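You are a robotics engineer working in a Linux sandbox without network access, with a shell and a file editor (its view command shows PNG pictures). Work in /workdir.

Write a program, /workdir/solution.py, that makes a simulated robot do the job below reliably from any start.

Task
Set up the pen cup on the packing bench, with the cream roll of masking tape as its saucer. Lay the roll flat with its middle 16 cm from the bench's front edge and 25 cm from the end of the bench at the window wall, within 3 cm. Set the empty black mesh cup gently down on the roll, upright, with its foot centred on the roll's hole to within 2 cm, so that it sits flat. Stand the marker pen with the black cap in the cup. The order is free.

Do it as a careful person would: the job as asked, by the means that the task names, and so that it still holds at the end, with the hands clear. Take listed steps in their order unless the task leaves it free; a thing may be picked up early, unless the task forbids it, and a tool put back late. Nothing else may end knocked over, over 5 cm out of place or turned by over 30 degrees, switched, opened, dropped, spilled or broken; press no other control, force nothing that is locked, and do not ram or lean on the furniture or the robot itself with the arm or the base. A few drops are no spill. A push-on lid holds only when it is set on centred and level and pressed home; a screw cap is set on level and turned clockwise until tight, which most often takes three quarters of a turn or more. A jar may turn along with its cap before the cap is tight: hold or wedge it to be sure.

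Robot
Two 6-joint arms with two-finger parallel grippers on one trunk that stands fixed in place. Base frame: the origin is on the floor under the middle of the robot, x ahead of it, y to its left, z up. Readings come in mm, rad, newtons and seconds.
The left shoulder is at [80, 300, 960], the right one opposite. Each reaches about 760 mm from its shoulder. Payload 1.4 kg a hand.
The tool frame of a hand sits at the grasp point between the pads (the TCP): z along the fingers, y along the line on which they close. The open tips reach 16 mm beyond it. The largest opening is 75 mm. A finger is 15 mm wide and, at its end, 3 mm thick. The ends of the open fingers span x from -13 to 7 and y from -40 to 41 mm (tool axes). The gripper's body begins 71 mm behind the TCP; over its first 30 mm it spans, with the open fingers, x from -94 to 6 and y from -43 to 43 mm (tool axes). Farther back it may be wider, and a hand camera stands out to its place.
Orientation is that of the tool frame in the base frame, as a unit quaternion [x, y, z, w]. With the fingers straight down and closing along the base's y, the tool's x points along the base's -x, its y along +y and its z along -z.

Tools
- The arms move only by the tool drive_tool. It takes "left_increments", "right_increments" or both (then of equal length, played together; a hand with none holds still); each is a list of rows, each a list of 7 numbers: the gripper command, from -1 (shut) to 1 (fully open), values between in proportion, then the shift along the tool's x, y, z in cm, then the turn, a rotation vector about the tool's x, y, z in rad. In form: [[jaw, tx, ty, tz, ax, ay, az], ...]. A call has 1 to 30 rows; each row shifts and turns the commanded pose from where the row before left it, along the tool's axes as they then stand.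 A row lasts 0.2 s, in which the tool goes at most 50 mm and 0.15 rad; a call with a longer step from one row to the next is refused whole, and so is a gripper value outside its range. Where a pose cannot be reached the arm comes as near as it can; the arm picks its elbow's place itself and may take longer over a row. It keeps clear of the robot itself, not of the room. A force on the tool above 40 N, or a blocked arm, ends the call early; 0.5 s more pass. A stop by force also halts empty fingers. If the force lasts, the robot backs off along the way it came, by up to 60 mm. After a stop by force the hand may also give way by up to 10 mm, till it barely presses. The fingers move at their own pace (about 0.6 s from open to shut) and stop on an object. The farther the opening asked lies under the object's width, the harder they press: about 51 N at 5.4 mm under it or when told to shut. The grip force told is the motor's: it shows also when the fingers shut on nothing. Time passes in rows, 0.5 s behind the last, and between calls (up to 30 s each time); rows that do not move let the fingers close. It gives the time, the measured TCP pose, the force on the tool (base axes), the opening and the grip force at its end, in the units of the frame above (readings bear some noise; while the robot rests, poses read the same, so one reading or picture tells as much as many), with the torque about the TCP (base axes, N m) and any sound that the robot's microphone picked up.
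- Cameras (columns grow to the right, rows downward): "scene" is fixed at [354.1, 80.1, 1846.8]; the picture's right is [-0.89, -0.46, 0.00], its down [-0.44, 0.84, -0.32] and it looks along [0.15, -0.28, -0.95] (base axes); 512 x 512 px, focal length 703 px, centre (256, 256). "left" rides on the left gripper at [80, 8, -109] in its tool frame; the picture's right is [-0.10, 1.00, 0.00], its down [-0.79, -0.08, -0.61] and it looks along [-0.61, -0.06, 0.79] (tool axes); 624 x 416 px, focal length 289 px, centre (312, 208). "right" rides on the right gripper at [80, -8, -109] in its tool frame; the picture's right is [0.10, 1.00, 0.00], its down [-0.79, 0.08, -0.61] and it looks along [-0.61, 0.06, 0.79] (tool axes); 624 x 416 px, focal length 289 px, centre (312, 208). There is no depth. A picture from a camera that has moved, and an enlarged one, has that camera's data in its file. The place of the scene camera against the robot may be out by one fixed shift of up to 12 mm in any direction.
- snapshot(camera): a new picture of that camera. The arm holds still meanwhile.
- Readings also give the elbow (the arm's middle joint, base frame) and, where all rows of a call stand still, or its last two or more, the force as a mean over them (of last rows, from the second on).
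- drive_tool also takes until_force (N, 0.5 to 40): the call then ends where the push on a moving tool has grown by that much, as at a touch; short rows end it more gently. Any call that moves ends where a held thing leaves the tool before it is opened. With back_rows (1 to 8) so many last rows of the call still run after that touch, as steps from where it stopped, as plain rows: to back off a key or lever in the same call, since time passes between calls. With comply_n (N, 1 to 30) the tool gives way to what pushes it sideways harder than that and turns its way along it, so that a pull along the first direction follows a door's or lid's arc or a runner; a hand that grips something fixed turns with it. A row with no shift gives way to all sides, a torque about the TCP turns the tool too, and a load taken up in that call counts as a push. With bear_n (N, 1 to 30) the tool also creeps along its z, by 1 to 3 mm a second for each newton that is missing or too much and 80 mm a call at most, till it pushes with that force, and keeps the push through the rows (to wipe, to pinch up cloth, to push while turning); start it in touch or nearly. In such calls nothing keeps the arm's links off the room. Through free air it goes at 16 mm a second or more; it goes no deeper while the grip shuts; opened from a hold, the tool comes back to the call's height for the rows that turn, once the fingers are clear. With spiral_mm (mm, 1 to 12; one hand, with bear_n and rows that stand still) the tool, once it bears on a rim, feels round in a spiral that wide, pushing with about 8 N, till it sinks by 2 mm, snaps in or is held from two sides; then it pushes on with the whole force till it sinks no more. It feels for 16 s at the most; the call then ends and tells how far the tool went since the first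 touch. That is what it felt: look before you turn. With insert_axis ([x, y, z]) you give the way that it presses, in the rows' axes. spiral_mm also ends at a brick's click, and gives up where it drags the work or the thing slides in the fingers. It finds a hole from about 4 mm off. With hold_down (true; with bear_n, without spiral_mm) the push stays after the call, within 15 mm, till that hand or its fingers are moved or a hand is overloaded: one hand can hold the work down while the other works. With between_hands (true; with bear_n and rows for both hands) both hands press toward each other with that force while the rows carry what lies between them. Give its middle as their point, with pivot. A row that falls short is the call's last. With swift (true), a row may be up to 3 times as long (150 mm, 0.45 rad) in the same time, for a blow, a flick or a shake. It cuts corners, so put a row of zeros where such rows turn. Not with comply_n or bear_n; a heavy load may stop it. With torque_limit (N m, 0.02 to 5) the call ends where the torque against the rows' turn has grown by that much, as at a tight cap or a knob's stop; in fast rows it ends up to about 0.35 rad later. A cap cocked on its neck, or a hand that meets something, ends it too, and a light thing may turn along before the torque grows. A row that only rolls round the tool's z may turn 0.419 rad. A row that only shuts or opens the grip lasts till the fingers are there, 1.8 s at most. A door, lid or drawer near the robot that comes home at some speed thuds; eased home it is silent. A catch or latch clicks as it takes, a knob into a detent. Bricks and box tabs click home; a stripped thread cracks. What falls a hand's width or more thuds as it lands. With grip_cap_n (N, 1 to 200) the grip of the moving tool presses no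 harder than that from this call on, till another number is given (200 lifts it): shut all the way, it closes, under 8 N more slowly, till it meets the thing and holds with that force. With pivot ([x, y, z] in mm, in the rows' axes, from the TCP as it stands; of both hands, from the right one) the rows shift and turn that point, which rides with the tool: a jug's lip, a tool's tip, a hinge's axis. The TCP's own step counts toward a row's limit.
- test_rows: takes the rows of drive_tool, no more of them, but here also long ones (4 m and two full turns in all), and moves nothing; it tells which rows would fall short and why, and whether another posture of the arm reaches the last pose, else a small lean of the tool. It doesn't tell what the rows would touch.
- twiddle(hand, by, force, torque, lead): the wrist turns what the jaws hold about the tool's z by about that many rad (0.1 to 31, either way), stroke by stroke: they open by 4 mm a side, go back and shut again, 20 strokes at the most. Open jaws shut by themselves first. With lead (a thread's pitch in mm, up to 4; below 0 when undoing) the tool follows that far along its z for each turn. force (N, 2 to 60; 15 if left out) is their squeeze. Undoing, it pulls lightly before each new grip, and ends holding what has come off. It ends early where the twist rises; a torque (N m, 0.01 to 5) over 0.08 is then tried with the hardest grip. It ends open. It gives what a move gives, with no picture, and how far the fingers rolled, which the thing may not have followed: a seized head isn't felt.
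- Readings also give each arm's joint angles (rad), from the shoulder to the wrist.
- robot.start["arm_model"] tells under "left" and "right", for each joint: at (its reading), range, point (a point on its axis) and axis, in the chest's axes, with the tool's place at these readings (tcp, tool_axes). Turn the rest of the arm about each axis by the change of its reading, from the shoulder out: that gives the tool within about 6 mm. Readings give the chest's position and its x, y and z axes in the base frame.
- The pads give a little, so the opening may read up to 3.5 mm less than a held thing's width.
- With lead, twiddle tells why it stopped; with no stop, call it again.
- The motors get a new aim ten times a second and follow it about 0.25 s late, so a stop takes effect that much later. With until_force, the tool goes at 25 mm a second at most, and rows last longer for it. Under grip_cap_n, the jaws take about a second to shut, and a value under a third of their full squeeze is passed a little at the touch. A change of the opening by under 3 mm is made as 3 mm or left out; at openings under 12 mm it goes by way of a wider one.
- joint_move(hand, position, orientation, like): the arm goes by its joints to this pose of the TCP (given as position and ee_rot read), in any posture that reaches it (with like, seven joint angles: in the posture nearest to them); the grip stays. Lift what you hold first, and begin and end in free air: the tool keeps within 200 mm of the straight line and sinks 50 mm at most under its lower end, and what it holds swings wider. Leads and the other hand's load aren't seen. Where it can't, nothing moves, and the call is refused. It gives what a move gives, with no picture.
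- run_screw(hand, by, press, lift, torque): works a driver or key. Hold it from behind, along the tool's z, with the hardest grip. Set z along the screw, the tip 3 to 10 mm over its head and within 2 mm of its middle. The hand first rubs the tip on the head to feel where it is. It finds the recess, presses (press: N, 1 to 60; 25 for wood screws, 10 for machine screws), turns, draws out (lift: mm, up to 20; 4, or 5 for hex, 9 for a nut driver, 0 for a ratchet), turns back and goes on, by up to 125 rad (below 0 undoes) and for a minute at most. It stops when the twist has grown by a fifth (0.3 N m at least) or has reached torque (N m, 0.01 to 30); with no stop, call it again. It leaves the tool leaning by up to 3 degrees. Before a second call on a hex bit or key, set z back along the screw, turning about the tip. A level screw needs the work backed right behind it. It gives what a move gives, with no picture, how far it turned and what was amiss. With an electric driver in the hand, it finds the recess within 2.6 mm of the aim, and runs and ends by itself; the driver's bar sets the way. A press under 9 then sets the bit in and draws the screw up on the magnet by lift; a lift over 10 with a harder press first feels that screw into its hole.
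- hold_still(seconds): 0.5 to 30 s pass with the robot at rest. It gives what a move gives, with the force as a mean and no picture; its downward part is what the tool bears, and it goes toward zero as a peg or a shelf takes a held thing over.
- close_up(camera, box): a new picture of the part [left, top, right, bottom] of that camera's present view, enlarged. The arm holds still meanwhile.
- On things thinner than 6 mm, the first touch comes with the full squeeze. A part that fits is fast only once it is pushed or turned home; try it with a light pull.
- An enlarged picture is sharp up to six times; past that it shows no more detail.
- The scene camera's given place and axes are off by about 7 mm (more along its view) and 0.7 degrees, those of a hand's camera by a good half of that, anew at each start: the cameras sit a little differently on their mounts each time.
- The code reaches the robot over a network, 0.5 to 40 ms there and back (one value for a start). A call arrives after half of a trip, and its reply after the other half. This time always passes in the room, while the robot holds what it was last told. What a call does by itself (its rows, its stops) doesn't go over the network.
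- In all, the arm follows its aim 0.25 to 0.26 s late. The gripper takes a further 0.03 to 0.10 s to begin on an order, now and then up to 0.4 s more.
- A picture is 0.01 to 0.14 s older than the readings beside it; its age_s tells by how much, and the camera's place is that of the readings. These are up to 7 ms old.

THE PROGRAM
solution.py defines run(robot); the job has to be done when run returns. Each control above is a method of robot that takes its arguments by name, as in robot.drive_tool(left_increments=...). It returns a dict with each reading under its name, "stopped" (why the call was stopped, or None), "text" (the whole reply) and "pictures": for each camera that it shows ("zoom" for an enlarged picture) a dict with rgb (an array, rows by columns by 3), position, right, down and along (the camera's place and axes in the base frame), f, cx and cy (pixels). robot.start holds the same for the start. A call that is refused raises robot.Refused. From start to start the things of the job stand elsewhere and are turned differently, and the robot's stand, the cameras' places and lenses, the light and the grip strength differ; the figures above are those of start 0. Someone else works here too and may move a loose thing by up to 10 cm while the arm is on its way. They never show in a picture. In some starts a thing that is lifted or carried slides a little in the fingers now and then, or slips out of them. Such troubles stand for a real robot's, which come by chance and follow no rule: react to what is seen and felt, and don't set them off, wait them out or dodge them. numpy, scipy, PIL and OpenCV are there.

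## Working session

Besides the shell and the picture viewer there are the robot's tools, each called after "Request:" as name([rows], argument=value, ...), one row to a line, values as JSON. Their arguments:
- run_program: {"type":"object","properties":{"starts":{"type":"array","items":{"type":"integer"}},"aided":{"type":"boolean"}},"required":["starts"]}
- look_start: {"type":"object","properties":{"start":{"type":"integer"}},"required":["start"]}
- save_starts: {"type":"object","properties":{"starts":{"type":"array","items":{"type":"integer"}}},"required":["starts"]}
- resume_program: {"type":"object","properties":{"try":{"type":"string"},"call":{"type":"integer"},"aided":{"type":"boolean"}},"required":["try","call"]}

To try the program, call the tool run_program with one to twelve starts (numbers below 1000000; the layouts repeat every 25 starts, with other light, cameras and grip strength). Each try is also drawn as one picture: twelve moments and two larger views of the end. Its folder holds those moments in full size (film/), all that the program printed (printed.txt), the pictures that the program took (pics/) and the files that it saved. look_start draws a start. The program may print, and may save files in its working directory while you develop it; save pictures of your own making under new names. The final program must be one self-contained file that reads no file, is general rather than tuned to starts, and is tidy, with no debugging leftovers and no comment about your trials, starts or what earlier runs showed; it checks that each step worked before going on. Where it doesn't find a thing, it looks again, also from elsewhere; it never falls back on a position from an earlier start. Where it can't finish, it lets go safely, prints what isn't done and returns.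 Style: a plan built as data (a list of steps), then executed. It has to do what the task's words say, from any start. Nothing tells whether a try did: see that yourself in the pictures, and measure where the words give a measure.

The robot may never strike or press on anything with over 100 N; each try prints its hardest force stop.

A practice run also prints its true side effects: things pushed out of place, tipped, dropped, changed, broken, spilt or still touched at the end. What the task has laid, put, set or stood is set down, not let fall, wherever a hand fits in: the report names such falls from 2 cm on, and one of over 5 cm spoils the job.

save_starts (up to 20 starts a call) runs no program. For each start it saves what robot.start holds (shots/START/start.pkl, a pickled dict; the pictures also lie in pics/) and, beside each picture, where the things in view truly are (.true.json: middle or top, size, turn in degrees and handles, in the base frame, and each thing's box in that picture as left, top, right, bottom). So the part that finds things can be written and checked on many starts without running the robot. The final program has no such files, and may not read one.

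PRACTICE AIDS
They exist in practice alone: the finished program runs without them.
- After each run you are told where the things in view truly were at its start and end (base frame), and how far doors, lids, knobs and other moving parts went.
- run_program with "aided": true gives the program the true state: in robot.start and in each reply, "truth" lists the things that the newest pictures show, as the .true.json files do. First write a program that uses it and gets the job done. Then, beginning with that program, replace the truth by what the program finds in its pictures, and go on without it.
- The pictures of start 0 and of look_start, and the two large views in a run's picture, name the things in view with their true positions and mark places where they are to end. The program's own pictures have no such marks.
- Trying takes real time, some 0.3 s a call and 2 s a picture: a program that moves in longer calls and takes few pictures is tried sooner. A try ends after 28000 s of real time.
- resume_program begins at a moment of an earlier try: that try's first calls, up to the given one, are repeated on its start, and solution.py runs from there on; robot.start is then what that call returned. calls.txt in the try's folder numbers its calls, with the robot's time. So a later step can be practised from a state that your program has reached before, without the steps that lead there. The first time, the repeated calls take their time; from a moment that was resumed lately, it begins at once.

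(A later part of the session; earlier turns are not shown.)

```bash
cd /workdir && cat runs/031_start73/log.txt | cut -c1-220 | head -150
```

```text
      v3 search roll [ 346.  -184.6  865.4] [-0.0, 0.0, 1.0] q0.97 s0.67
      v4 search roll [ 345.9 -185.6  876.1] [0.01, 0.01, 1.0] q1.00 s0.71
      v4 search roll [ 346.  -185.6  876.2] [0.0, 0.0, 1.0] q1.00 s0.71
      v6 search cup [629.3 -95.8 893.9] [-0.0, 0.0, 1.0] q0.98 s1.00
      v7 search cup [628.5 -96.2 896.5] [0.0, 0.01, 1.0] q0.92 s1.00
      v7 search cup [627.9 -96.4 898.8] [-0.0, 0.0, 1.0] q0.85 s1.00
      v6 search roll [ 345.9 -185.9  864.5] [-0.0, 0.0, 1.0] q0.84 s0.68
      v8 search roll [ 345.8 -185.7  862.2] [0.02, 0.03, 1.0] q1.00 s0.70
      v8 search roll [ 346.  -185.6  862.9] [0.0, 0.0, 1.0] q1.00 s0.70
      v6 search pen [352.5  62.5 856.3] [-0.1, -1.0, 0.0] q1.00 s1.00
      v9 search pen [352.8  62.1 859.4] [-0.09, -0.99, 0.05] q1.00 s1.00
      v9 search pen [352.4  65.3 848.5] [-0.09, -1.0, -0.0] q0.99 s1.00
   [10 t6] survey: corner [ 299.4 -315.7] -0.4 dz -13.7 cup [326.9 221.6] z899 t0 roll [ 45.7 130.5] z862 t0 pen [ 50.7 378.1] z859 t90 stands False TRUE roll[337, -169, 862]t0 cup[620, -78, 899]t0 pen[341, 81, 859]t0
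lay the roll at its place
   [10 t6] choose: right tilt 30 turn 30 side 1
      v11 refine cup d[-0.1 -0.2 -0. ] q0.98 s1.00
      v11 refine pen d[-0.1 -0.4 -0. ] q0.97 s1.00
      v11 refine roll d[-0.3 -0.   0. ] q0.93 s0.63
   [14 t12] recheck: saw pen roll cup
      v10 search roll [ 340.4 -156.8  876.6] [-0.07, -0.01, 1.0] q0.93 s0.90
   [14 t12] match: right roll d[-5.6 28.8 14.1] 4.2deg bias [-10.4  28.    9. ] twist [-1.2  4.   0.7] mounts 1
   [14 t12] choose: right tilt 30 turn 30 side 1
      v12 search roll [ 346.6 -184.   863. ] [-0.0, -0.01, 1.0] q0.98 s0.88
   [17 t16] match: right roll d[0.6 1.6 0.5] 0.5deg bias [-9.9 29.2  9.8] twist [-0.9  4.3  0.5] mounts 2
   [21 t21] sink: miss [ 1.4  0.6 -0.3] [-0.1 -0.  -0.1] lag [1.6 0.9 3.3] F 3.3
      v13 search roll [ 346.5 -185.9  861.9] [-0.0, 0.0, 1.0] q0.98 s0.88
   [22 t21] match: right roll d[ 0.5 -0.3 -0.6] 0.1deg bias [-9.3 29.   9.1] twist [-1.   4.3  0.5] mounts 3
   [25 t23] sink: miss [-0.9  0.6 -1.1] [-0.1 -0.  -0.1] lag [0.3 1.  3. ] F 2.6
   [26 t24] set_jaw: 0 -> 18.7
      v14 search roll [ 341.7 -187.6  885.9] [0.0, 0.01, 1.0] q0.97 s0.78
   [29 t28] check_load: [  0.3 -46.    9.8] [-0.501, 0.008, -0.865] tilt 0.5 err [0.7 0.  0.9] open 18.7 TRUE roll[332, -171, 885]t0 cup[620, -78, 899]t0 pen[341, 81, 859]t0
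      v15 refine cup d[-0.1 -0.2 -0. ] q0.98 s1.00
      v15 refine pen d[-0.1 -0.4 -0. ] q0.97 s1.00
   [30 t28] recheck: saw pen cup
      v16 search roll [460.1 -65.8 892.3] [0.0, -0.0, 1.0] q0.99 s0.78
   [33 t32] check_load: [  0.5 -45.9   9.4] [-0.501, 0.012, -0.865] tilt 0.2 err [-1.9  2.8  0.3] open 18.7 TRUE roll[453, -52, 892]t1 cup[620, -78, 899]t0 pen[341, 81, 859]t0
      v17 refine cup d[-0.1 -0.2 -0. ] q0.98 s1.00
      v17 refine pen d[-0.1 -1.4 -0. ] q1.00 s0.54
   [34 t32] recheck: saw pen cup
   [44 t41] sink: miss [1.4 1.1 1.3] [ 0.1 -0.4  0.1] lag [-0.7  0.8  5.3] F 2.5
   release masking tape fell [ 0.  0. -1.]
      v18 search cup [629.3 -95.8 894. ] [-0.0, 0.0, 1.0] q0.98 s1.00
      v19 search cup [629.4 -95.8 892.1] [0.02, 0.03, 1.0] q0.87 s1.00
      v19 search cup [628.2 -96.2 897.7] [0.0, 0.01, 1.0] q0.88 s1.00
      v18 search roll [464.8 -67.9 858.9] [0.0, 0.0, 1.0] q0.90 s1.00
      v20 search roll [464.4 -68.9 860.8] [-0.0, -0.0, 1.0] q1.00 s1.00
      v20 search roll [464.4 -68.9 860.8] [-0.0, 0.0, 1.0] q1.00 s1.00
      v18 search pen [352.5  62.6 856.2] [-0.09, -1.0, 0.0] q1.00 s1.00
      v21 search pen [352.8  62.  859.8] [-0.09, -0.99, 0.05] q1.00 s1.00
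      v21 search pen [352.4  65.1 849.1] [-0.09, -1.0, 0.0] q1.00 s1.00
   [52 t50] survey: corner [ 299.4 -315.7] -0.4 dz -13.7 cup [326.9 221.6] z899 t0 roll [163.1 247.7] z862 t0 pen [ 50.7 378.1] z859 t90 stands False TRUE roll[455, -51, 862]t0 cup[620, -78, 899]t0 pen[341, 81, 859]t0
set the cup on the roll
   [52 t50] choose: left tilt 62 turn 310 side -1
   [52 t50] choose: left tilt 62 turn 310 side -1
      v23 refine cup d[-0.1 -0.2 -0. ] q0.98 s1.00
      v23 refine pen d[-0.1  0.2 -0. ] q1.00 s0.91
      v23 refine roll d[ 0.4  0.8 -0. ] q0.89 s0.80
   [56 t60] recheck: saw pen roll cup
      v22 search cup [624.8 -85.3 905.1] [-0.03, 0.0, 1.0] q0.88 s0.90
   [56 t60] match: left cup d[-3.  11.1  6.1] 1.7deg bias [-5.6 11.3  3.4] twist [ 0.8  1.2 -0.9] mounts 2
   [56 t60] choose: left tilt 60 turn 320 side -1
      v24 search cup [626.4 -95.4 902.7] [0.0, 0.0, 1.0] q0.93 s0.58
   [59 t64] match: left cup d[-1.5  1.   3.7] 0.3deg bias [-7.  12.6  7.3] twist [ 0.7  1.4 -0.7] mounts 3
   [60 t66] sink: miss [ 0.6 -1.5 -0.5] [ 0.3  0.5 -0. ] lag [ 0.3  1.  -2.8] F -1.2
      v25 search cup [628.5 -96.7 900.2] [-0.03, 0.01, 1.0] q0.80 s0.67
   [61 t66] match: left cup d[ 0.6 -0.3  1.2] 1.8deg bias [-7.9 13.2  8.3] twist [ 0.9  3.1 -1. ] mounts 4
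   [62 t67] sink: miss [ 1.  -1.1 -3.5] [0.9 1.6 0.1] lag [ 0.5  0.9 -9.6] F 0.5
   [63 t69] set_jaw: 0 -> 7.0
      v26 search cup [622.2 -95.7 920.3] [0.02, -0.02, 1.0] q0.89 s0.61
   [67 t73] check_load: [37.2 36.2 22.3] [-0.859, -0.005, -0.512] tilt 1.5 err [-1.1 -0.5  0.3] open 7.0 TRUE roll[455, -51, 862]t0 cup[614, -77, 920]t1 pen[341, 81, 859]t0
   [80 t90] sink: miss [ 0.   0.2 -1.4] [ 0.2  0.3 -0.1] lag [-1.4 -0.2 -3.6] F 0.2
      v27 search cup [466.7 -65.3 888.9] [0.0, -0.0, 1.0] q0.60 s1.00
      v28 search cup [469.6 -54.4 838.9] [-0.03, 0.03, 1.0] q0.45 s1.00
      v28 search cup [471.1 -55.4 836.8] [0.0, 0.0, 1.0] q0.40 s1.00
      v27 search cup [462.9 -65.5 895.5] [-0.08, 0.02, 1.0] q0.59 s1.00
      v29 search cup [467.  -54.1 840.3] [-0.09, 0.05, 1.0] q0.47 s1.00
      v29 search cup [471.  -55.6 837.2] [0.0, 0.0, 1.0] q0.40 s1.00
      v27 search cup [607.1 -42.3 879.5] [-0.62, -0.79, 0.0] q0.80 s1.00
      v30 search cup [606.4 -43.  879.8] [-0.62, -0.79, 0.04] q0.56 s1.00
      v30 search cup [605.5 -43.8 883. ] [-0.61, -0.79, 0.0] q0.55 s1.00
      v27 search cup [599.3 -49.6 905. ] [0.45, 0.64, 0.62] q0.72 s1.00
      v31 search cup [610.5 -39.1 863.9] [0.44, 0.63, 0.64] q0.69 s1.00
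      v31 search cup [605.4 -44.1 881.7] [0.61, 0.79, -0.01] q0.84 s1.00
      v27 search roll [464.8 -68.  859.1] [0.0, 0.0, 1.0] q0.91 s1.00
      v32 search roll [464.4 -68.8 860.6] [-0.0, -0.0, 1.0] q1.00 s1.00
      v32 search roll [464.4 -68.8 860.7] [0.0, -0.0, 1.0] q1.00 s1.00
      v27 search pen [352.5  62.6 856.1] [-0.1, -1.0, 0.0] q1.00 s1.00
      v33 search pen [352.8  61.9 860. ] [-0.09, -0.99, 0.05] q1.00 s1.00
      v33 search pen [352.4  65.1 849. ] [-0.09, -1.0, 0.0] q1.00 s1.00
   [93 t103] survey: corner [ 299.4 -315.7] -0.4 dz -13.7 cup [302. 272.] z890 t90 roll [163.1 247.7] z862 t0 pen [ 50.7 378.1] z859 t90 stands False TRUE roll[455, -51, 862]t0 cup[595, -27, 890]t90 pen[341, 81, 859]t0
set the cup on the roll
   [93 t103] choose: left tilt 56 turn 330 side -1
      v35 refine cup d[-0.2 -0.2 -0.1] q0.99 s1.00
      v35 refine pen d[-0.1 -0.4 -0. ] q0.97 s1.00
      v35 refine roll d[ 0.2  0.5 -0. ] q0.88 s1.00
   [97 t116] recheck: saw pen roll cup
      v34 search cup [601.3 -49.5 885.2] [0.65, 0.76, -0.0] q0.87 s0.80
   [97 t116] match: left cup d[-2.  -3.7 -4.8] 2.3deg bias [-5.1  9.8  3.5] twist [ 1.   0.8 -1.3] mounts 5
   [97 t116] choose: left tilt 56 turn 330 side -1
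the left hand doesn't get where it is sent
the left hand doesn't get where it is sent
      v36 search cup [466.2 -66.4 894.3] [0.0, -0.0, 1.0] q0.60 s1.00
      v37 search cup [467.9 -62.3 878.1] [-0.01, -0.03, 1.0] q0.44 s1.00
      v37 search cup [470.6 -56.3 840.7] [-0.0, 0.0, 1.0] q0.42 s1.00
      v36 search cup [467.6 -79.4 895.5] [0.04, -0.31, 0.95] q0.68 s1.00
      v38 search cup [472.4 -71.7 847.3] [0.06, -0.33, 0.94] q0.43 s1.00
      v38 search cup [470.9 -55.9 838. ] [-0.0, -0.0, 1.0] q0.41 s1.00
      v36 search cup [606.3 -43.4 877.9] [0.62, 0.79, -0.0] q0.99 s1.00
      v39 search cup [605.6 -43.9 881. ] [0.61, 0.79, -0.01] q0.91 s1.00
      v39 search cup [605.3 -44.1 881.7] [0.61, 0.79, -0.0] q0.84 s1.00
      v36 search roll [464.7 -68.3 860.5] [0.0, 0.0, 1.0] q0.90 s1.00
      v40 search roll [464.4 -68.8 860.6] [-0.0, -0.0, 1.0] q1.00 s1.00
      v40 search roll [464.4 -68.8 860.6] [0.0, -0.0, 1.0] q1.00 s1.00
      v36 search pen [352.5  62.5 856.3] [-0.1, -1.0, 0.0] q1.00 s1.00
      v41 search pen [352.7  62.4 858.4] [-0.09, -1.0, 0.05] q1.00 s1.00
      v41 search pen [352.4  65.1 849. ] [-0.09, -1.0, 0.0] q0.99 s1.00
   [108 t130] survey: corner [ 299.4 -315.7] -0.4 dz -13.7 cup [302. 272.] z890 t90 roll [163.1 247.7] z862 t0 pen [ 50.7 378.1] z859 t90 stands False TRUE roll[455, -51, 862]t0 cup[595, -27, 890]t90 pen[341, 81, 859]t0
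set the cup on the roll
   [108 t130] choose: left tilt 62 turn 340 side -1
      v43 refine cup d[-0.2 -0.2 -0.1] q0.99 s1.00
      v43 refine pen d[-0.1 -0.4 -0. ] q0.97 s1.00
      v43 refine roll d[ 0.2  0.5 -0. ] q0.88 s1.00
   [112 t141] recheck: saw pen roll cup
      v42 search cup [602.4 -45.6 890.3] [0.61, 0.79, 0.01] q0.89 s0.79
   [112 t141] match: left cup d[-1.   0.2  0.3] 0.4deg bias [-6.7 10.   3.8] twist [ 1.   1.1 -1.2] mounts 5
   [112 t141] choose: left tilt 62 turn 340 side -1
   [115 t146] reach: miss [3.5 0.2 9.1] [-0.2 -1.8  0.3] lag [ 6.7  3.1 29.6]
      v44 search cup [602.8 -44.5 889.2] [0.62, 0.79, -0.01] q0.82 s0.56
   [116 t146] match: left cup d[-0.6  1.3 -0.8] 0.5deg bias [-7. 11.  3.] twist [ 1.   0.8 -1.3] mounts 5
the left hand doesn't get where it is sent
      v45 search cup [466.8 -65.2 888.3] [0.0, -0.0, 1.0] q0.61 s1.00
      v46 search cup [469.3 -63.1 876.6] [0.02, -0.05, 1.0] q0.44 s1.00
      v46 search cup [470.7 -56.3 840.1] [-0.0, -0.0, 1.0] q0.42 s1.00
      v45 search cup [467.3 -68.2 899.5] [0.04, -0.03, 1.0] q0.62 s1.00
      v47 search cup [469.8 -63.4 876.7] [0.03, -0.05, 1.0] q0.45 s1.00
      v47 search cup [470.6 -56.7 842.2] [0.0, 0.0, 1.0] q0.43 s1.00
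      v45 search cup [606.3 -43.4 878. ] [0.62, 0.79, -0.0] q0.99 s1.00
      v48 search cup [605.6 -43.9 881. ] [0.61, 0.79, -0.01] q0.91 s1.00
      v48 search cup [605.4 -44.1 881.7] [0.61, 0.79, -0.01] q0.84 s1.00
      v45 search roll [464.8 -68.  859.2] [0.0, 0.0, 1.0] q0.90 s1.00
      v49 search roll [464.4 -68.8 860.7] [-0.0, -0.0, 1.0] q1.00 s1.00
      v49 search roll [464.4 -68.8 860.6] [0.0, -0.0, 1.0] q1.00 s1.00
      v45 search pen [352.5  62.5 856.2] [-0.09, -1.0, 0.0] q1.00 s1.00
      v50 search pen [352.7  62.7 857.5] [-0.09, -1.0, 0.04] q1.00 s1.00
      v50 search pen [352.4  65.1 849.3] [-0.09, -1.0, 0.0] q1.00 s1.00
   [127 t158] survey: corner [ 299.4 -315.7] -0.4 dz -13.7 cup [302.1 272.1] z890 t90 roll [163.1 247.7] z862 t0 pen [ 50.7 378.1] z859 t90 stands False TRUE roll[455, -51, 862]t0 cup[595, -27, 890]t90 pen[341, 81, 859]t
set the cup on the roll
   [127 t158] choose: left tilt 70 turn 350 side -1
      v52 refine cup d[-0.2 -0.2 -0.1] q0.99 s1.00
      v52 refine pen d[-0.1 -0.4 -0. ] q0.97 s1.00
```

```bash
cd /workdir && cat src/2_hand.py src/3_bench.py
```

```text
# ---------------------------------------------------------------- the arms

UPPER_ARM, FOREARM, ELBOW_BEND, WRIST_LINK = 264.0, 252.1, 0.24, 74.0
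WRIST, WRISTS_APART = np.array([-44.0, 0.0, -166.5]), 165.0
FULL_OPENING = 75.0
FINGER_TIP = np.array([[6, 0, 16], [6, 3, 16], [-6, 0, 16], [-6, 3, 16]], float)
FINGER_BLADE = np.array([[6, 7, -11], [-22, 6, -2], [6, 14, -27], [-40, 12, -25], [6, 21, -42], [6, 25, -58],
                         [6, 0, -58], [-60, 18, -45], [-60, 0, -45], [-90, 22, -60], [-90, 0, -60]], float)
PALM = np.array([[x, y, z] for x in (8, -44, -94) for y in (-48, 0, 48) for z in (-62, -92)], float)
HOUSING = np.array([[x, y, z] for x, y in ((-10, 0), (-44, 34), (-44, -34), (-78, 0)) for z in (-125, -165, -205)]
                   + [[-135, 0, -165], [-135, 0, -205]], float)
CAMERA = np.array([[x, y, z] for x in (74, 108) for y in (-23, 23) for z in (-100, -136)] + [[35, 0, -128]], float)


@dataclass
class Pose:
    """The place and the axes (columns) of a tool, or of many."""
    at: np.ndarray
    axes: np.ndarray

    def __getitem__(self, index):
        return Pose(self.at[index], self.axes[index])

    def moved(self, shift):
        return Pose(self.at + shift, self.axes)

    def carry(self, points):
        """Points given in the tool's frame, in the base frame."""
        return self.at[..., None, :] + points @ np.swapaxes(self.axes, -1, -2)

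    @property
    def heading(self):
        """The level direction in which the fingers lean, or would if they were raised."""
        return unit(np.cross(self.axes[..., 1], UP))


def tilted(heading, tilt):
    """The tool's axes with the fingers raised by tilt from straight down towards a level heading."""
    across = np.cross(UP, heading)
    fingers = np.sin(tilt) * heading - np.cos(tilt) * UP
    return np.c_[np.cross(across, fingers), across, fingers]


def waiting(chest, side):
    """Where an arm waits: drawn in and, on the left, where there is no wall, swung out of the other's way."""
    heading = turn((0.52 if side > 0 else 0.04) * UP)[:, 0]
    return Pose(chest + [60, 300 * side, 45] + 250 * heading, tilted(heading, 0.5))


def turning(stages, share):
    """The axes at these shares of an even turn through the stages."""
    return Slerp(np.linspace(0, 1, len(stages)), Rotation.from_matrix(stages))(share).as_matrix()


def both_fingers(points, opening):
    points = points + [0, opening / 2, 0]
    return points, points * [1, -1, 1]


def finger_edges(opening):
    """The fingers' outline as the hand's camera sees it: points, tangents and inward directions."""
    strokes = (((6, 0.6, 14.4), (6, 1.9, 14.4), 3, (0, 0, -1)), ((6, 2.8, 12.4), (6, 7.2, -12.1), 10, (0, -1, 0)),
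               ((6, 7.2, -12.1), (6, 20, -42.7), 10, (0, -1, 0)), ((-8, -0.3, 12.3), (-40, 1, -25.7), 12, (0, 1, 0)))
    points = np.concatenate([np.linspace(a, b, n) for a, b, n, _ in strokes])
    tangents = np.concatenate([np.tile(unit(np.subtract(b, a)), (n, 1)) for a, b, n, _ in strokes])
    inward = np.concatenate([np.tile(way, (n, 1)) for _, _, n, way in strokes])
    return (np.concatenate(both_fingers(points, opening)), np.concatenate(both_fingers(tangents, 0)),
            np.concatenate(both_fingers(inward, 0)))


class Hand:
    """One arm. Its poses are told in the scene camera's frame; aim and read are in the robot's own."""

    def __init__(self, robot, name):
        self.robot, self.name = robot, name
        self.side = 1 if name == "left" else -1
        chest = np.array(robot.start["chest position"], float)
        self.base = chest + [60, 300 * self.side, 0]
        self.rest, self.other_wrist = waiting(chest, self.side), waiting(chest, -self.side).carry(WRIST[None])[0]
        self.bias, self.twist, self.matched = np.zeros(3), np.eye(3), False
        self.mounts, self.wood = [], None
        self.jaw, self.parked = 1.0, False
        self.load = self.origin = None
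        self.failed = []
        self.note(robot.start)
        self.aim = self.read
        self.make_view(robot.start["pictures"][name])

    def note(self, reply):
        self.read = Pose(np.array(reply[self.name + "_position"], float),
                         Rotation.from_quat(reply[self.name + "_ee_rot"]).as_matrix())
        self.opening = reply[self.name + "_opening"]
        self.bearing = reply[self.name + "_wrist_force"][2]
        self.elbow = np.array(reply[self.name + "_elbow"], float)

    @property
    def pose(self):
        return Pose(self.read.at - self.bias, self.read.axes @ self.twist)

    @property
    def aimed(self):
        return Pose(self.aim.at - self.bias, self.aim.axes @ self.twist)

    def as_read(self, pose):
        return Pose(pose.at + self.bias, pose.axes @ self.twist.T)

    def outward(self, point):
        return unit(level(point - self.base))

    def joint_slack(self, read):
        """How far poses keep from the arm's limits, in mm of reach or hundredths of a rad."""
        wrist = read.at + read.axes @ WRIST - self.base
        out = unit(level(wrist))
        x, z = read.axes[..., 0], read.axes[..., 2]
        swing = np.arcsin(np.clip(np.sum(z * np.cross(UP, out), -1), -1, 1))
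        pitch = np.arctan2(np.sum(z * out, -1), z[..., 2]) % (2 * np.pi)
        unrolled = np.cos(pitch)[..., None] * out - np.sin(pitch)[..., None] * UP
        roll = np.arctan2(np.sum(x * np.cross(z, unrolled), -1), np.sum(x * unrolled, -1))
        ahead = np.sum(wrist * out, -1) - 20 - WRIST_LINK * np.sin(pitch)
        above = wrist[..., 2] - WRIST_LINK * np.cos(pitch)
        stretch = np.hypot(ahead, above)
        fold = np.arccos(np.clip((stretch ** 2 - UPPER_ARM ** 2 - FOREARM ** 2) / (2 * UPPER_ARM * FOREARM), -1, 1))
        shoulder = np.arctan2(ahead, above) - np.arctan2(FOREARM * np.sin(fold), UPPER_ARM + FOREARM * np.cos(fold))
        angles = np.min([1.536 - np.abs(pitch - shoulder - fold - ELBOW_BEND), 1.536 - np.abs(swing),
                         2.059 - np.abs(roll), 2.7 - fold, shoulder + 0.75], 0)
        return np.minimum(UPPER_ARM + FOREARM - stretch, 100 * angles)

    def slack(self, pose):
        """How far poses keep from the arm's limits and from the other arm, which waits."""
        read = self.as_read(pose)
        apart = np.linalg.norm(level(read.at + read.axes @ WRIST - self.other_wrist), axis=-1)
        return np.minimum(self.joint_slack(read), apart - WRISTS_APART)

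    def doubt(self, poses):
        """A cost for each grasp that is like one that has failed."""
        return sum(25.0 * ((np.linalg.norm(poses.at - pose.at, axis=-1) < 15)
                           & (np.sum(poses.axes * pose.axes, (-1, -2)) > 2.96)) for pose in self.failed)

    # -- moving

    def play(self, aims):
        """Sends one row for each of these poses (as read)."""
        rows = [[self.jaw, *(a.axes.T @ (b.at - a.at) / 10), *rotvec_of(a.axes.T @ b.axes)]
                for a, b in zip([self.aim, *aims], aims)]
        reply = self.robot.drive_tool(**{self.name + "_increments": np.array(rows).tolist()})
        self.note(reply)
        self.parked = False
        self.aim = self.read if reply["stopped"] or "out of reach" in reply["text"] else aims[-1]
        if reply["stopped"]:
            raise Trouble(f"the {self.name} hand was stopped: {reply['stopped']}")

    def drive(self, aims, pace):
        """Leads the aim through these poses (as read), easing in and out, at most pace mm a row."""
        places = np.array([self.aim.at, *aims.at])
        turns = Rotation.from_matrix([self.aim.axes, *aims.axes])
        effort = np.maximum(np.linalg.norm(np.diff(places, axis=0), axis=1) / pace,
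                            (turns[1:] * turns[:-1].inv()).magnitude() / 0.11)
        clock = np.r_[0, np.cumsum(effort + 1e-6)]
        count = int(np.ceil(clock[-1])) + (2 if clock[-1] > 1.5 else 0)
        speeds = np.minimum(1, np.minimum(np.arange(1, count + 1), np.arange(count, 0, -1)) / 3)
        times = np.minimum(np.cumsum(speeds) / speeds.sum(), 1) * clock[-1]
        steps = Pose(np.transpose([np.interp(times, clock, column) for column in places.T]),
                     Slerp(clock, turns)(times).as_matrix())
        least = min(1.0, self.joint_slack(self.aim) - 0.1)
        for _ in range(30):
            beyond = self.joint_slack(steps) < least
            steps.at[beyond] -= unit(steps.at[beyond] + steps.axes[beyond] @ WRIST - self.base)
        if beyond.any():
            raise Trouble(f"the {self.name} arm can't reach that far")
        for first in range(0, count, 30):
            self.play([steps[k] for k in range(first, min(count, first + 30))])

    def follow(self, path, pace=30.0):
        self.drive(self.as_read(path), pace)

    def nudge(self, shift, swing=np.zeros(3), pace=8.0):
        self.drive(Pose(np.array([self.aim.at + shift]), np.array([turn(swing) @ self.aim.axes])), pace)

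    def reach(self, pose, within=2.0, pace=10.0, tries=5):
        """Goes straight to a near pose, and trims the aim until the soft joints have really got there."""
        for attempt in range(tries):
            miss, swing = pose.at - self.pose.at, rotvec_of(pose.axes @ self.pose.axes.T)
            if norm(miss) < within and norm(swing) < 0.012 * within:
                return
            if attempt and norm(self.aim.at - self.read.at) > 30:
                break
            self.nudge(miss, swing, pace)
        if norm(pose.at - self.pose.at) > within + 7:
            raise Trouble(f"the {self.name} hand doesn't get where it is sent")

    def sink(self, pose, near):
        """Comes down on a pose in short steps, and tells how far over it the tool has come to rest. Friction in
        the joints halts it now and then, so a halt is a touch only this near the pose or under a clear load.
        After a touch it eases off, so that nothing springs when the fingers open."""
        lost = 0.0
        for _ in range(60):
            miss, swing = pose.at - self.pose.at, rotvec_of(pose.axes @ self.pose.axes.T)
            high = -miss[2]
            loaded = self.bearing > 5 or self.read.at[2] - self.aim.at[2] > 26
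            touches = lost > 3 and (high < near or loaded)
            if touches:
                self.nudge((lost - 2) * UP)
            if touches or high < 0.8:
                return high
            step = float(np.clip(0.6 * (high - near), min(high + 0.7, 2.0 if near else 3.0), 12.0))
            trim = 0.5 * (high > max(near, 4) and not lost)
            self.nudge(np.clip(trim * level(miss), -2, 2) - step * UP, trim * swing, pace=5.0)
            gone = high + pose.at[2] - self.pose.at[2]
            lost = lost + step - gone if gone < 0.4 * step else 0.0
        raise Trouble(f"the {self.name} hand doesn't come down")

    def set_jaw(self, opening):
        self.jaw = 2 * opening / FULL_OPENING - 1
        self.play([self.aim] * 2)

    # -- what it is made of and what it holds

    def hull(self, opening=None):
        """Points of the hand in the tool's frame: the finger tips, and all the rest."""
        opening = self.opening if opening is None else opening
        return (np.concatenate(both_fingers(FINGER_TIP, opening)),
                np.concatenate([*both_fingers(FINGER_BLADE, opening), PALM, HOUSING, CAMERA]))

    def hold(self, thing):
        pose = self.pose
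        self.load = Thing(thing.shape, pose.axes.T @ (thing.middle - pose.at), pose.axes.T @ thing.axis)

    @property
    def held(self):
        pose = self.pose
        return Thing(self.load.shape, pose.at + pose.axes @ self.load.middle, pose.axes @ self.load.axis)

    def hide_from(self, view):
        """Masks this arm in the scene camera's view."""
        pose = self.pose
        margin = (6 if self.matched else 25) * view.scale(pose.at)
        fingers = np.concatenate(both_fingers(np.r_[FINGER_TIP, FINGER_BLADE], self.opening))
        for part in (fingers, np.r_[PALM, HOUSING], CAMERA):
            view.hide(pose.carry(part), margin)
        wrist, ahead = pose.carry(WRIST[None])[0], pose.axes[:, 2]
        motor = wrist + 65 * unit(np.cross(ahead, np.cross(UP, self.outward(wrist))))
        for part in ([wrist, motor], [wrist, wrist - WRIST_LINK * ahead, self.elbow - self.bias]):
            view.hide(part, margin + 40 * view.scale(wrist))

    # -- its camera

    def look(self):
        return self.make_view(self.robot.snapshot(camera=self.name)["pictures"][self.name])

    def make_view(self, picture):
        view = View(picture, self.wood)
        self.wood = view.wood
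        if len(self.mounts) < 5 and self.opening > 30 and self.load is None:
            self.find_mount(view)
        mount = np.median(self.mounts, 0) if self.mounts else np.zeros(3)
        pose, back = self.pose, self.read.axes.T
        view.eye = pose.at + pose.axes @ (back @ (view.eye - self.read.at) - mount)
        view.axes = pose.axes @ back @ view.axes
        for finger in both_fingers(np.r_[FINGER_TIP, FINGER_BLADE], self.opening):
            view.hide(pose.carry(finger))
        view.hide(pose.carry(np.r_[PALM, [[6, -45, -52], [6, 45, -52]]]))
        return view

    def find_mount(self, view):
        """Measures how the camera sits, from where its picture shows the open fingers."""
        points, tangents, inward = finger_edges(self.opening)
        points, tangents, inward = self.read.carry(points), tangents @ self.read.axes.T, inward @ self.read.axes.T
        cues = np.full(len(points), DARK)
        shifts = RANDOM.normal(size=(5000, 3)) * 4.5
        maps = cv2.GaussianBlur(view.cues[DARK], (0, 0), 1.5)[None]
        shift = shifts[view.contrast(points + shifts[:, None], tangents, inward, cues, maps, 3).argmax()]
        for reach in (6, 4, 3, 2, 2):
            _, offset, weight, slope = view.pull(points + shift, tangents, inward, cues, reach)
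            shift = shift + robust_step(slope, offset, weight, np.eye(3) / 30, shift, 1.0)
        if np.mean(weight * (np.abs(offset) < 1.2)) > 0.72:
            self.mounts.append(self.read.axes.T @ shift)

    def match(self, seen, known, pose):
        """Corrects this arm's frame so that a thing seen from a pose falls where it is known to be."""
        lying = abs(known.axis[2]) < 0.5
        swing = swing_onto(*(level(thing.axis) if lying else thing.axis for thing in (seen, known)))
        self.bias = self.bias + pose.at + swing @ (seen.middle - pose.at) - known.middle
        self.twist = self.twist @ pose.axes.T @ swing @ pose.axes
        self.matched = True


# ---------------------------------------------------------------- the bench and the room over it

CELL, CLUTTER_HEIGHT, WALL_GAP = 5.0, 75.0, 120.0


def find_corner(view):
    """The front corner of the bench at the window wall, and the directions (back, along) away from it."""
    wood = ((view.warm > -0.17) & (view.light > -0.7)).astype(np.uint8)
    wood = cv2.morphologyEx(wood, cv2.MORPH_OPEN, np.ones((5, 5), np.uint8))
    contours = cv2.findContours(wood, cv2.RETR_EXTERNAL, cv2.CHAIN_APPROX_NONE)[0]
    if not contours:
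        return None
    pixels = max(contours, key=cv2.contourArea)[:, 0].astype(float)
    pixels = pixels[view.shows(pixels)]
    points = view.on_plane(pixels, BENCH_TOP)
    points = points[np.linalg.norm(points - view.eye, axis=1) < 1800]
    if len(points) < 100:
        return None
    best = None
    for yaw in np.radians(np.arange(-20, 20.1, 0.2)):
        ways = turn(yaw * UP)[:, :2].T
        depth = points @ ways.T
        edges = np.percentile(depth, 2, axis=0)
        on_edge = np.abs(depth - edges - 1) < 2.5
        if best is None or on_edge.sum() > best[0].sum():
            best = on_edge, depth, ways
    on_edge, depth, ways = best
    corner = BENCH_TOP * UP
    for k, way in enumerate(ways):
        if on_edge[:, k].sum() < 25 or np.ptp(depth[on_edge[:, k], 1 - k]) < 70:
            return None
        edge = np.median(depth[on_edge[:, k], k]) - 0.5 / view.scale(points.mean(0))
        # From outside an edge, the wood ends at the lower side of the slab.
        outside = max(0.0, edge - view.eye @ way)
        corner = corner + way * (edge + outside * SLAB / (view.eye[2] - BENCH_TOP))
    return corner, ways


class Bench:
    """The bench's corner, the things of the job, and a map of whatever else stands about."""

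    def __init__(self, corner, ways):
        self.corner, self.ways = corner, ways
        self.goal = self.spot(FROM_FRONT, FROM_END)
        self.things, self.pen_stands = {}, False
        cells = np.stack(np.meshgrid(np.arange(130), np.arange(150), indexing="ij"), -1)
        self.cells = corner + (cells + 0.5) * CELL @ ways
        self.free = np.full(self.cells.shape[:2], 1000.0)
        self.bare = np.zeros(self.cells.shape[:2])

    def spot(self, back, along):
        return self.corner + np.array([back, along]) @ self.ways

    def local(self, points):
        return (points - self.corner) @ self.ways.T

    def riders(self, shape):
        """The things that go along with this one."""
        return {CUP, PEN} if shape is CUP and self.pen_stands else {shape}

    def map_clutter(self, view):
        """Marks what is neither wood, nor flat white paper, nor a thing of the job."""
        seen = view.shows(view.project(self.cells))
        for thing in self.things.values():
            view.hide(thing.skin(), 4)
        pixels = view.project(self.cells)
        warm, light = view.warm[view.index(pixels)], view.light[view.index(pixels)]
        other = view.shows(pixels) & ((warm < -0.3) | (light < -0.6))
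        paper = cv2.dilate((other & (light > 0.3)).astype(np.uint8), np.ones((3, 3), np.uint8)) > 0
        standing = cv2.morphologyEx((other & ~paper).astype(np.uint8), cv2.MORPH_OPEN, np.ones((3, 3), np.uint8))
        self.free = cv2.distanceTransform(1 - standing, cv2.DIST_L2, 5) * CELL
        bare = np.pad((seen & ~paper & (standing == 0)).astype(np.uint8), 1)
        self.bare = cv2.distanceTransform(bare, cv2.DIST_L2, 5)[1:-1, 1:-1] * CELL

    @staticmethod
    def gap(points, thing):
        """The level distance of points from a thing."""
        half = level(thing.axis) * thing.shape.length / 2
        offset = level(points - thing.middle)
        share = np.clip(offset @ half / max(half @ half, 1e-6), -1, 1)
        return np.linalg.norm(offset - share[..., None] * half, axis=-1) - thing.shape.radius

    def lack(self, points, margin, without=(), floor=None):
        """How much higher each set of points would have to be to clear everything by the margin; floor is
        the margin over the bare bench where it is another."""
        local = self.local(points)
        need = np.where(local.min(-1) > -margin, BENCH_TOP + (margin if floor is None else floor), 0.0)
        cell = np.clip((local / CELL).astype(int), 0, np.array(self.free.shape) - 1)
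        crowded = (self.free[cell[..., 0], cell[..., 1]] < margin) & (local.min(-1) > 0)
        need = np.where(crowded, BENCH_TOP + CLUTTER_HEIGHT + margin, need)
        for shape, thing in self.things.items():
            if shape not in without:
                need = np.where(self.gap(points, thing) < margin, np.maximum(need, thing.top + margin), need)
        return (need - points[..., 2]).max(-1)

    def lack_of(self, hand, pose, margin):
        """The same for a hand with its load."""
        points = np.concatenate([*hand.hull(), *([hand.load.skin()] if hand.load else [])])
        return self.lack(pose.carry(points), margin, self.riders(hand.load.shape) if hand.load else ())

    def crowding(self, points, without=(), floor=None):
        """A cost for each set of points that grows as it comes close to something; infinite if it touches."""
        return sum(np.where(self.lack(points, margin, without, floor) > 0, cost, 0.0)
                   for margin, cost in ((3, np.inf), (8, 25), (14, 10), (22, 4)))

    def slack(self, hand, pose):
        """How far poses keep from the arm's limits, from the other arm and from the window wall."""
        off_wall = self.local(pose.carry(hand.hull()[1]))[..., 1].min(-1) + WALL_GAP
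        return np.minimum(hand.slack(pose), off_wall)

    def strain(self, hand, pose, lift):
        """A cost for each pose that the arm has to reach, also lifted: infinite if it can't, high if it hardly can."""
        slack = np.minimum(self.slack(hand, pose), self.slack(hand, pose.moved(lift)) + 2)
        askew = 1 - np.sum(pose.heading * hand.outward(pose.at), -1)
        return np.where(slack < 4.5, np.inf, 1.5 * np.maximum(0, 16 - slack) + 6 * np.maximum(0, 8 - slack) + 4 * askew)

    def has_room(self, thing, room):
        """Whether a thing would rest on bare bench, this far from the others and from the roll's place."""
        points = thing.skin()
        cell = np.clip((self.local(points) / CELL).astype(int), 0, np.array(self.bare.shape) - 1)
        others = [other for other in self.things.values() if other.shape not in self.riders(thing.shape)]
        others.append(Thing(ROLL, self.goal, UP))
        return self.bare[tuple(cell.T)].min() > 18 and all(self.gap(points, other).min() > room for other in others)

    def route(self, hand, end, margin):
        """A path to a pose that keeps the hand and its load clear and in reach, and the load low and well over
        the bench where it can; None if there is none."""
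        start, share = hand.aimed, np.linspace(0, 1, 25)
        out = hand.outward((start.at + end.at) / 2)
        aside = np.cross(UP, out)
        bends = [a * out + b * aside + c * UP for a in (0, -60, -120, 60) for b in (0, -80, 80) for c in (0, -30)]
        turns = [turning([start.axes, end.axes], share ** timing) for timing in (1.0, 0.5, 2.0)]
        turns.append(turning([start.axes, tilted(out, 0.6), end.axes], share))
        least, best = min(2.0, self.slack(hand, start) - 0.1), (np.inf, None)
        for bend in bends:
            places = start.at + np.outer(share, end.at - start.at) + np.outer(np.sin(np.pi * share), bend)
            run = np.r_[0, np.cumsum(np.linalg.norm(np.diff(level(places), axis=0), axis=1) + 2)]
            for rank, axes in enumerate(turns):
                lack = np.maximum(self.lack_of(hand, Pose(places, axes), margin), 0)
                lift = (lack - 1.2 * np.abs(run[:, None] - run)).max(1)
                path = Pose(places + np.outer(lift, UP), axes)
                slack = self.slack(hand, path).min()
                cost = run[-1] + 4 * lift.max() + 60 * lift[[0, -1]].any() + 5 * max(0, 8 - slack) + 15 * rank
                if hand.load:
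                    cost += 12 * np.maximum(0, 60 - self.local(path.carry(hand.load.middle[None]))).sum(-1).mean()
                if slack > least and cost < best[0]:
                    best = cost, Pose(np.array([*path.at, end.at]), np.array([*axes, end.axes]))
        return best[1]


# ---------------------------------------------------------------- ways to take a thing and to put it down

@dataclass
class Grasp:
    """A way to hold a thing, from which the tool's pose follows for any place of the thing."""
    tilt: float     # of the fingers from the thing's axis (roll, cup) or from straight down (pen)
    turn: float     # about the thing's axis
    side: int       # which wall, or towards which end of the pen the camera stands
    offset: float = 0.0  # of the grip on the pen from its middle

    def pose(self, thing):
        return self.on_pen(thing) if thing.shape is PEN else self.on_wall(thing)

    def depth(self, shape):
        """How far the finger tips dip under the thing's top. A low finger follows a curved wall only a short way."""
        return 19.0 if shape is not CUP else float(np.clip(26 / np.tan(self.tilt), 6.5, 18))

    def hover(self, thing):
        """The way from the grasp to a pose clear over it."""
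        return (self.depth(thing.shape) + 17) * (UP if thing.shape is PEN else thing.axis)

    def on_wall(self, thing):
        """One finger inside and one outside, with the part that dips in centred on the wall's tangent."""
        wall, depth = 46.5 if thing.shape is ROLL else 38.0, self.depth(thing.shape)
        ahead = turn(self.turn * thing.axis) @ swing_onto(UP, thing.axis)[:, 0]
        across = np.cross(thing.axis, ahead)
        sin, cos = np.sin(self.tilt), np.cos(self.tilt)
        fingers = sin * ahead - cos * thing.axis
        back = -depth * sin / cos
        front = 12 * cos + (depth - 12 * sin) * np.tan(np.radians(42) - self.tilt)
        corner = thing.along(thing.shape.length / 2 - depth) + self.side * wall * across - (back + front) / 2 * ahead
        axes = np.c_[np.cross(across, fingers), across, fingers]
        return Pose(corner - axes @ FINGER_TIP[0], axes)

    def on_pen(self, thing):
        """Across the barrel, with the finger tips just over the bench."""
        way = self.side * thing.axis
        across = unit(np.cross(-UP, way))
        frame = turn(self.turn * way) @ np.c_[way, across, np.cross(way, across)]
        depth = PEN.radius - 3.0 - PEN_OPENING / 2 * abs(np.sin(self.turn)) * 0.8
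        lowest = 16 * np.cos(self.tilt) + 6 * abs(np.sin(self.tilt))
        at = thing.middle - (self.offset + 9 * np.sin(self.tilt)) * way + (depth - lowest) * frame[:, 2]
        return Pose(at, frame @ turn([0, self.tilt, 0]))


PEN_OPENING, PEN_GRIP = 36.0, 48.0
OPENING = {ROLL: 50.0, CUP: 40.0, PEN: PEN_OPENING}
WIDTH = {ROLL: (13.0, 26.0), CUP: (1.2, 14.0), PEN: (11.0, 22.0)}
HOVER = 36.0
# The cup's foot is hardly wider than the roll's hole. It stands firm when it is a little off the middle, so that
# one side bears well, and when the pen leans to that side.
CUP_OFFSET, CUP_FLOOR, PEN_LEAN = 5.0, 5.0, np.radians(12)


def grasps(shape, to_stand):
    """All ways to hold a thing, each with a cost. A pen that is to stand is held at an end, cap away if it can be."""
    if shape is PEN:
        if to_stand:
            return [(Grasp(np.radians(tilt), np.radians(roll), side, PEN_GRIP),
                     1.6 * abs(roll) + 0.3 * abs(tilt - 8) + 1.2 * max(0, -tilt) + 35 * (side < 0))
                    for tilt in range(-14, 31, 4) for roll in range(-16, 17, 4) for side in (1, -1)]
        return [(Grasp(np.radians(tilt), np.radians(roll), side, offset),
                 1.6 * abs(roll) + 0.3 * abs(tilt) + 0.2 * abs(offset))
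                for tilt in range(-48, 41, 8) for roll in range(-24, 25, 6) for side in (1, -1)
                for offset in (0, 45, -45)]
    best, steepest = (30, 50) if shape is ROLL else (38, 80)
    return [(Grasp(np.radians(tilt), np.radians(heading), side), 0.8 * abs(tilt - best) + (side < 0))
            for tilt in range(14, steepest + 1, 2) for heading in range(0, 360, 10) for side in (1, -1)]


@dataclass
class Placing:
    """How a held thing is to end after coming down from so much higher: its point anchor at the spot, its
    direction up pointing towards, and, if it matters, one more of its directions roughly along another. The
    thing's own point and directions are given in the tool's frame."""
    anchor: np.ndarray
    up: np.ndarray
    spot: np.ndarray
    towards: np.ndarray
    lift: float
    along: tuple = ()

    def best(self, bench, hand, shape, near=None):
        """The cheapest pose of the tool for it, or the one turned least from a near pose, and its cost."""
        axes = turn(np.outer(np.radians(np.arange(0, 360, 5)), self.towards)) @ swing_onto(self.up, self.towards)
        if near is not None:
            axes = (swing_onto(near.axes @ self.up, self.towards) @ near.axes)[None]
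        elif self.along:
            axes = axes[axes @ self.along[0] @ self.along[1] > 0.96]
        poses = Pose(self.spot - axes @ self.anchor, axes)
        cost = bench.strain(hand, poses, self.lift * UP)
        if near is None and np.isfinite(cost).any():
            handled = {PEN, CUP} if shape is PEN else bench.riders(shape)
            cost = cost + bench.crowding(poses.carry(hand.hull(OPENING[shape])[1]), handled)
        return poses[cost.argmin()], cost.min()


def flat_on(spot, pointing=None):
    """Makes the placing that stands a held roll or cup on a spot, or lays a held pen there, pointing so."""
    def placing(load, was_up):
        if load.shape is PEN:
            up = unit(was_up - (was_up @ load.axis) * load.axis)
            return Placing(load.middle - PEN.radius * up, up, spot, UP, HOVER, (load.axis, unit(level(pointing))))
        return Placing(load.along(-load.shape.length / 2), load.axis, spot, UP, HOVER + 8)
    return placing


def into(cup, way):
    """Makes the placing that stands a held pen on the middle of the cup's floor, leaning in a level direction."""
    def placing(load, _):
        down = np.sign(load.axis @ load.middle) * load.axis
        return Placing(load.middle + PEN.length / 2 * down, -down, cup.foot + CUP_FLOOR * UP,
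                       np.cos(PEN_LEAN) * UP + np.sin(PEN_LEAN) * way, CUP.length + 26)
    return placing
```

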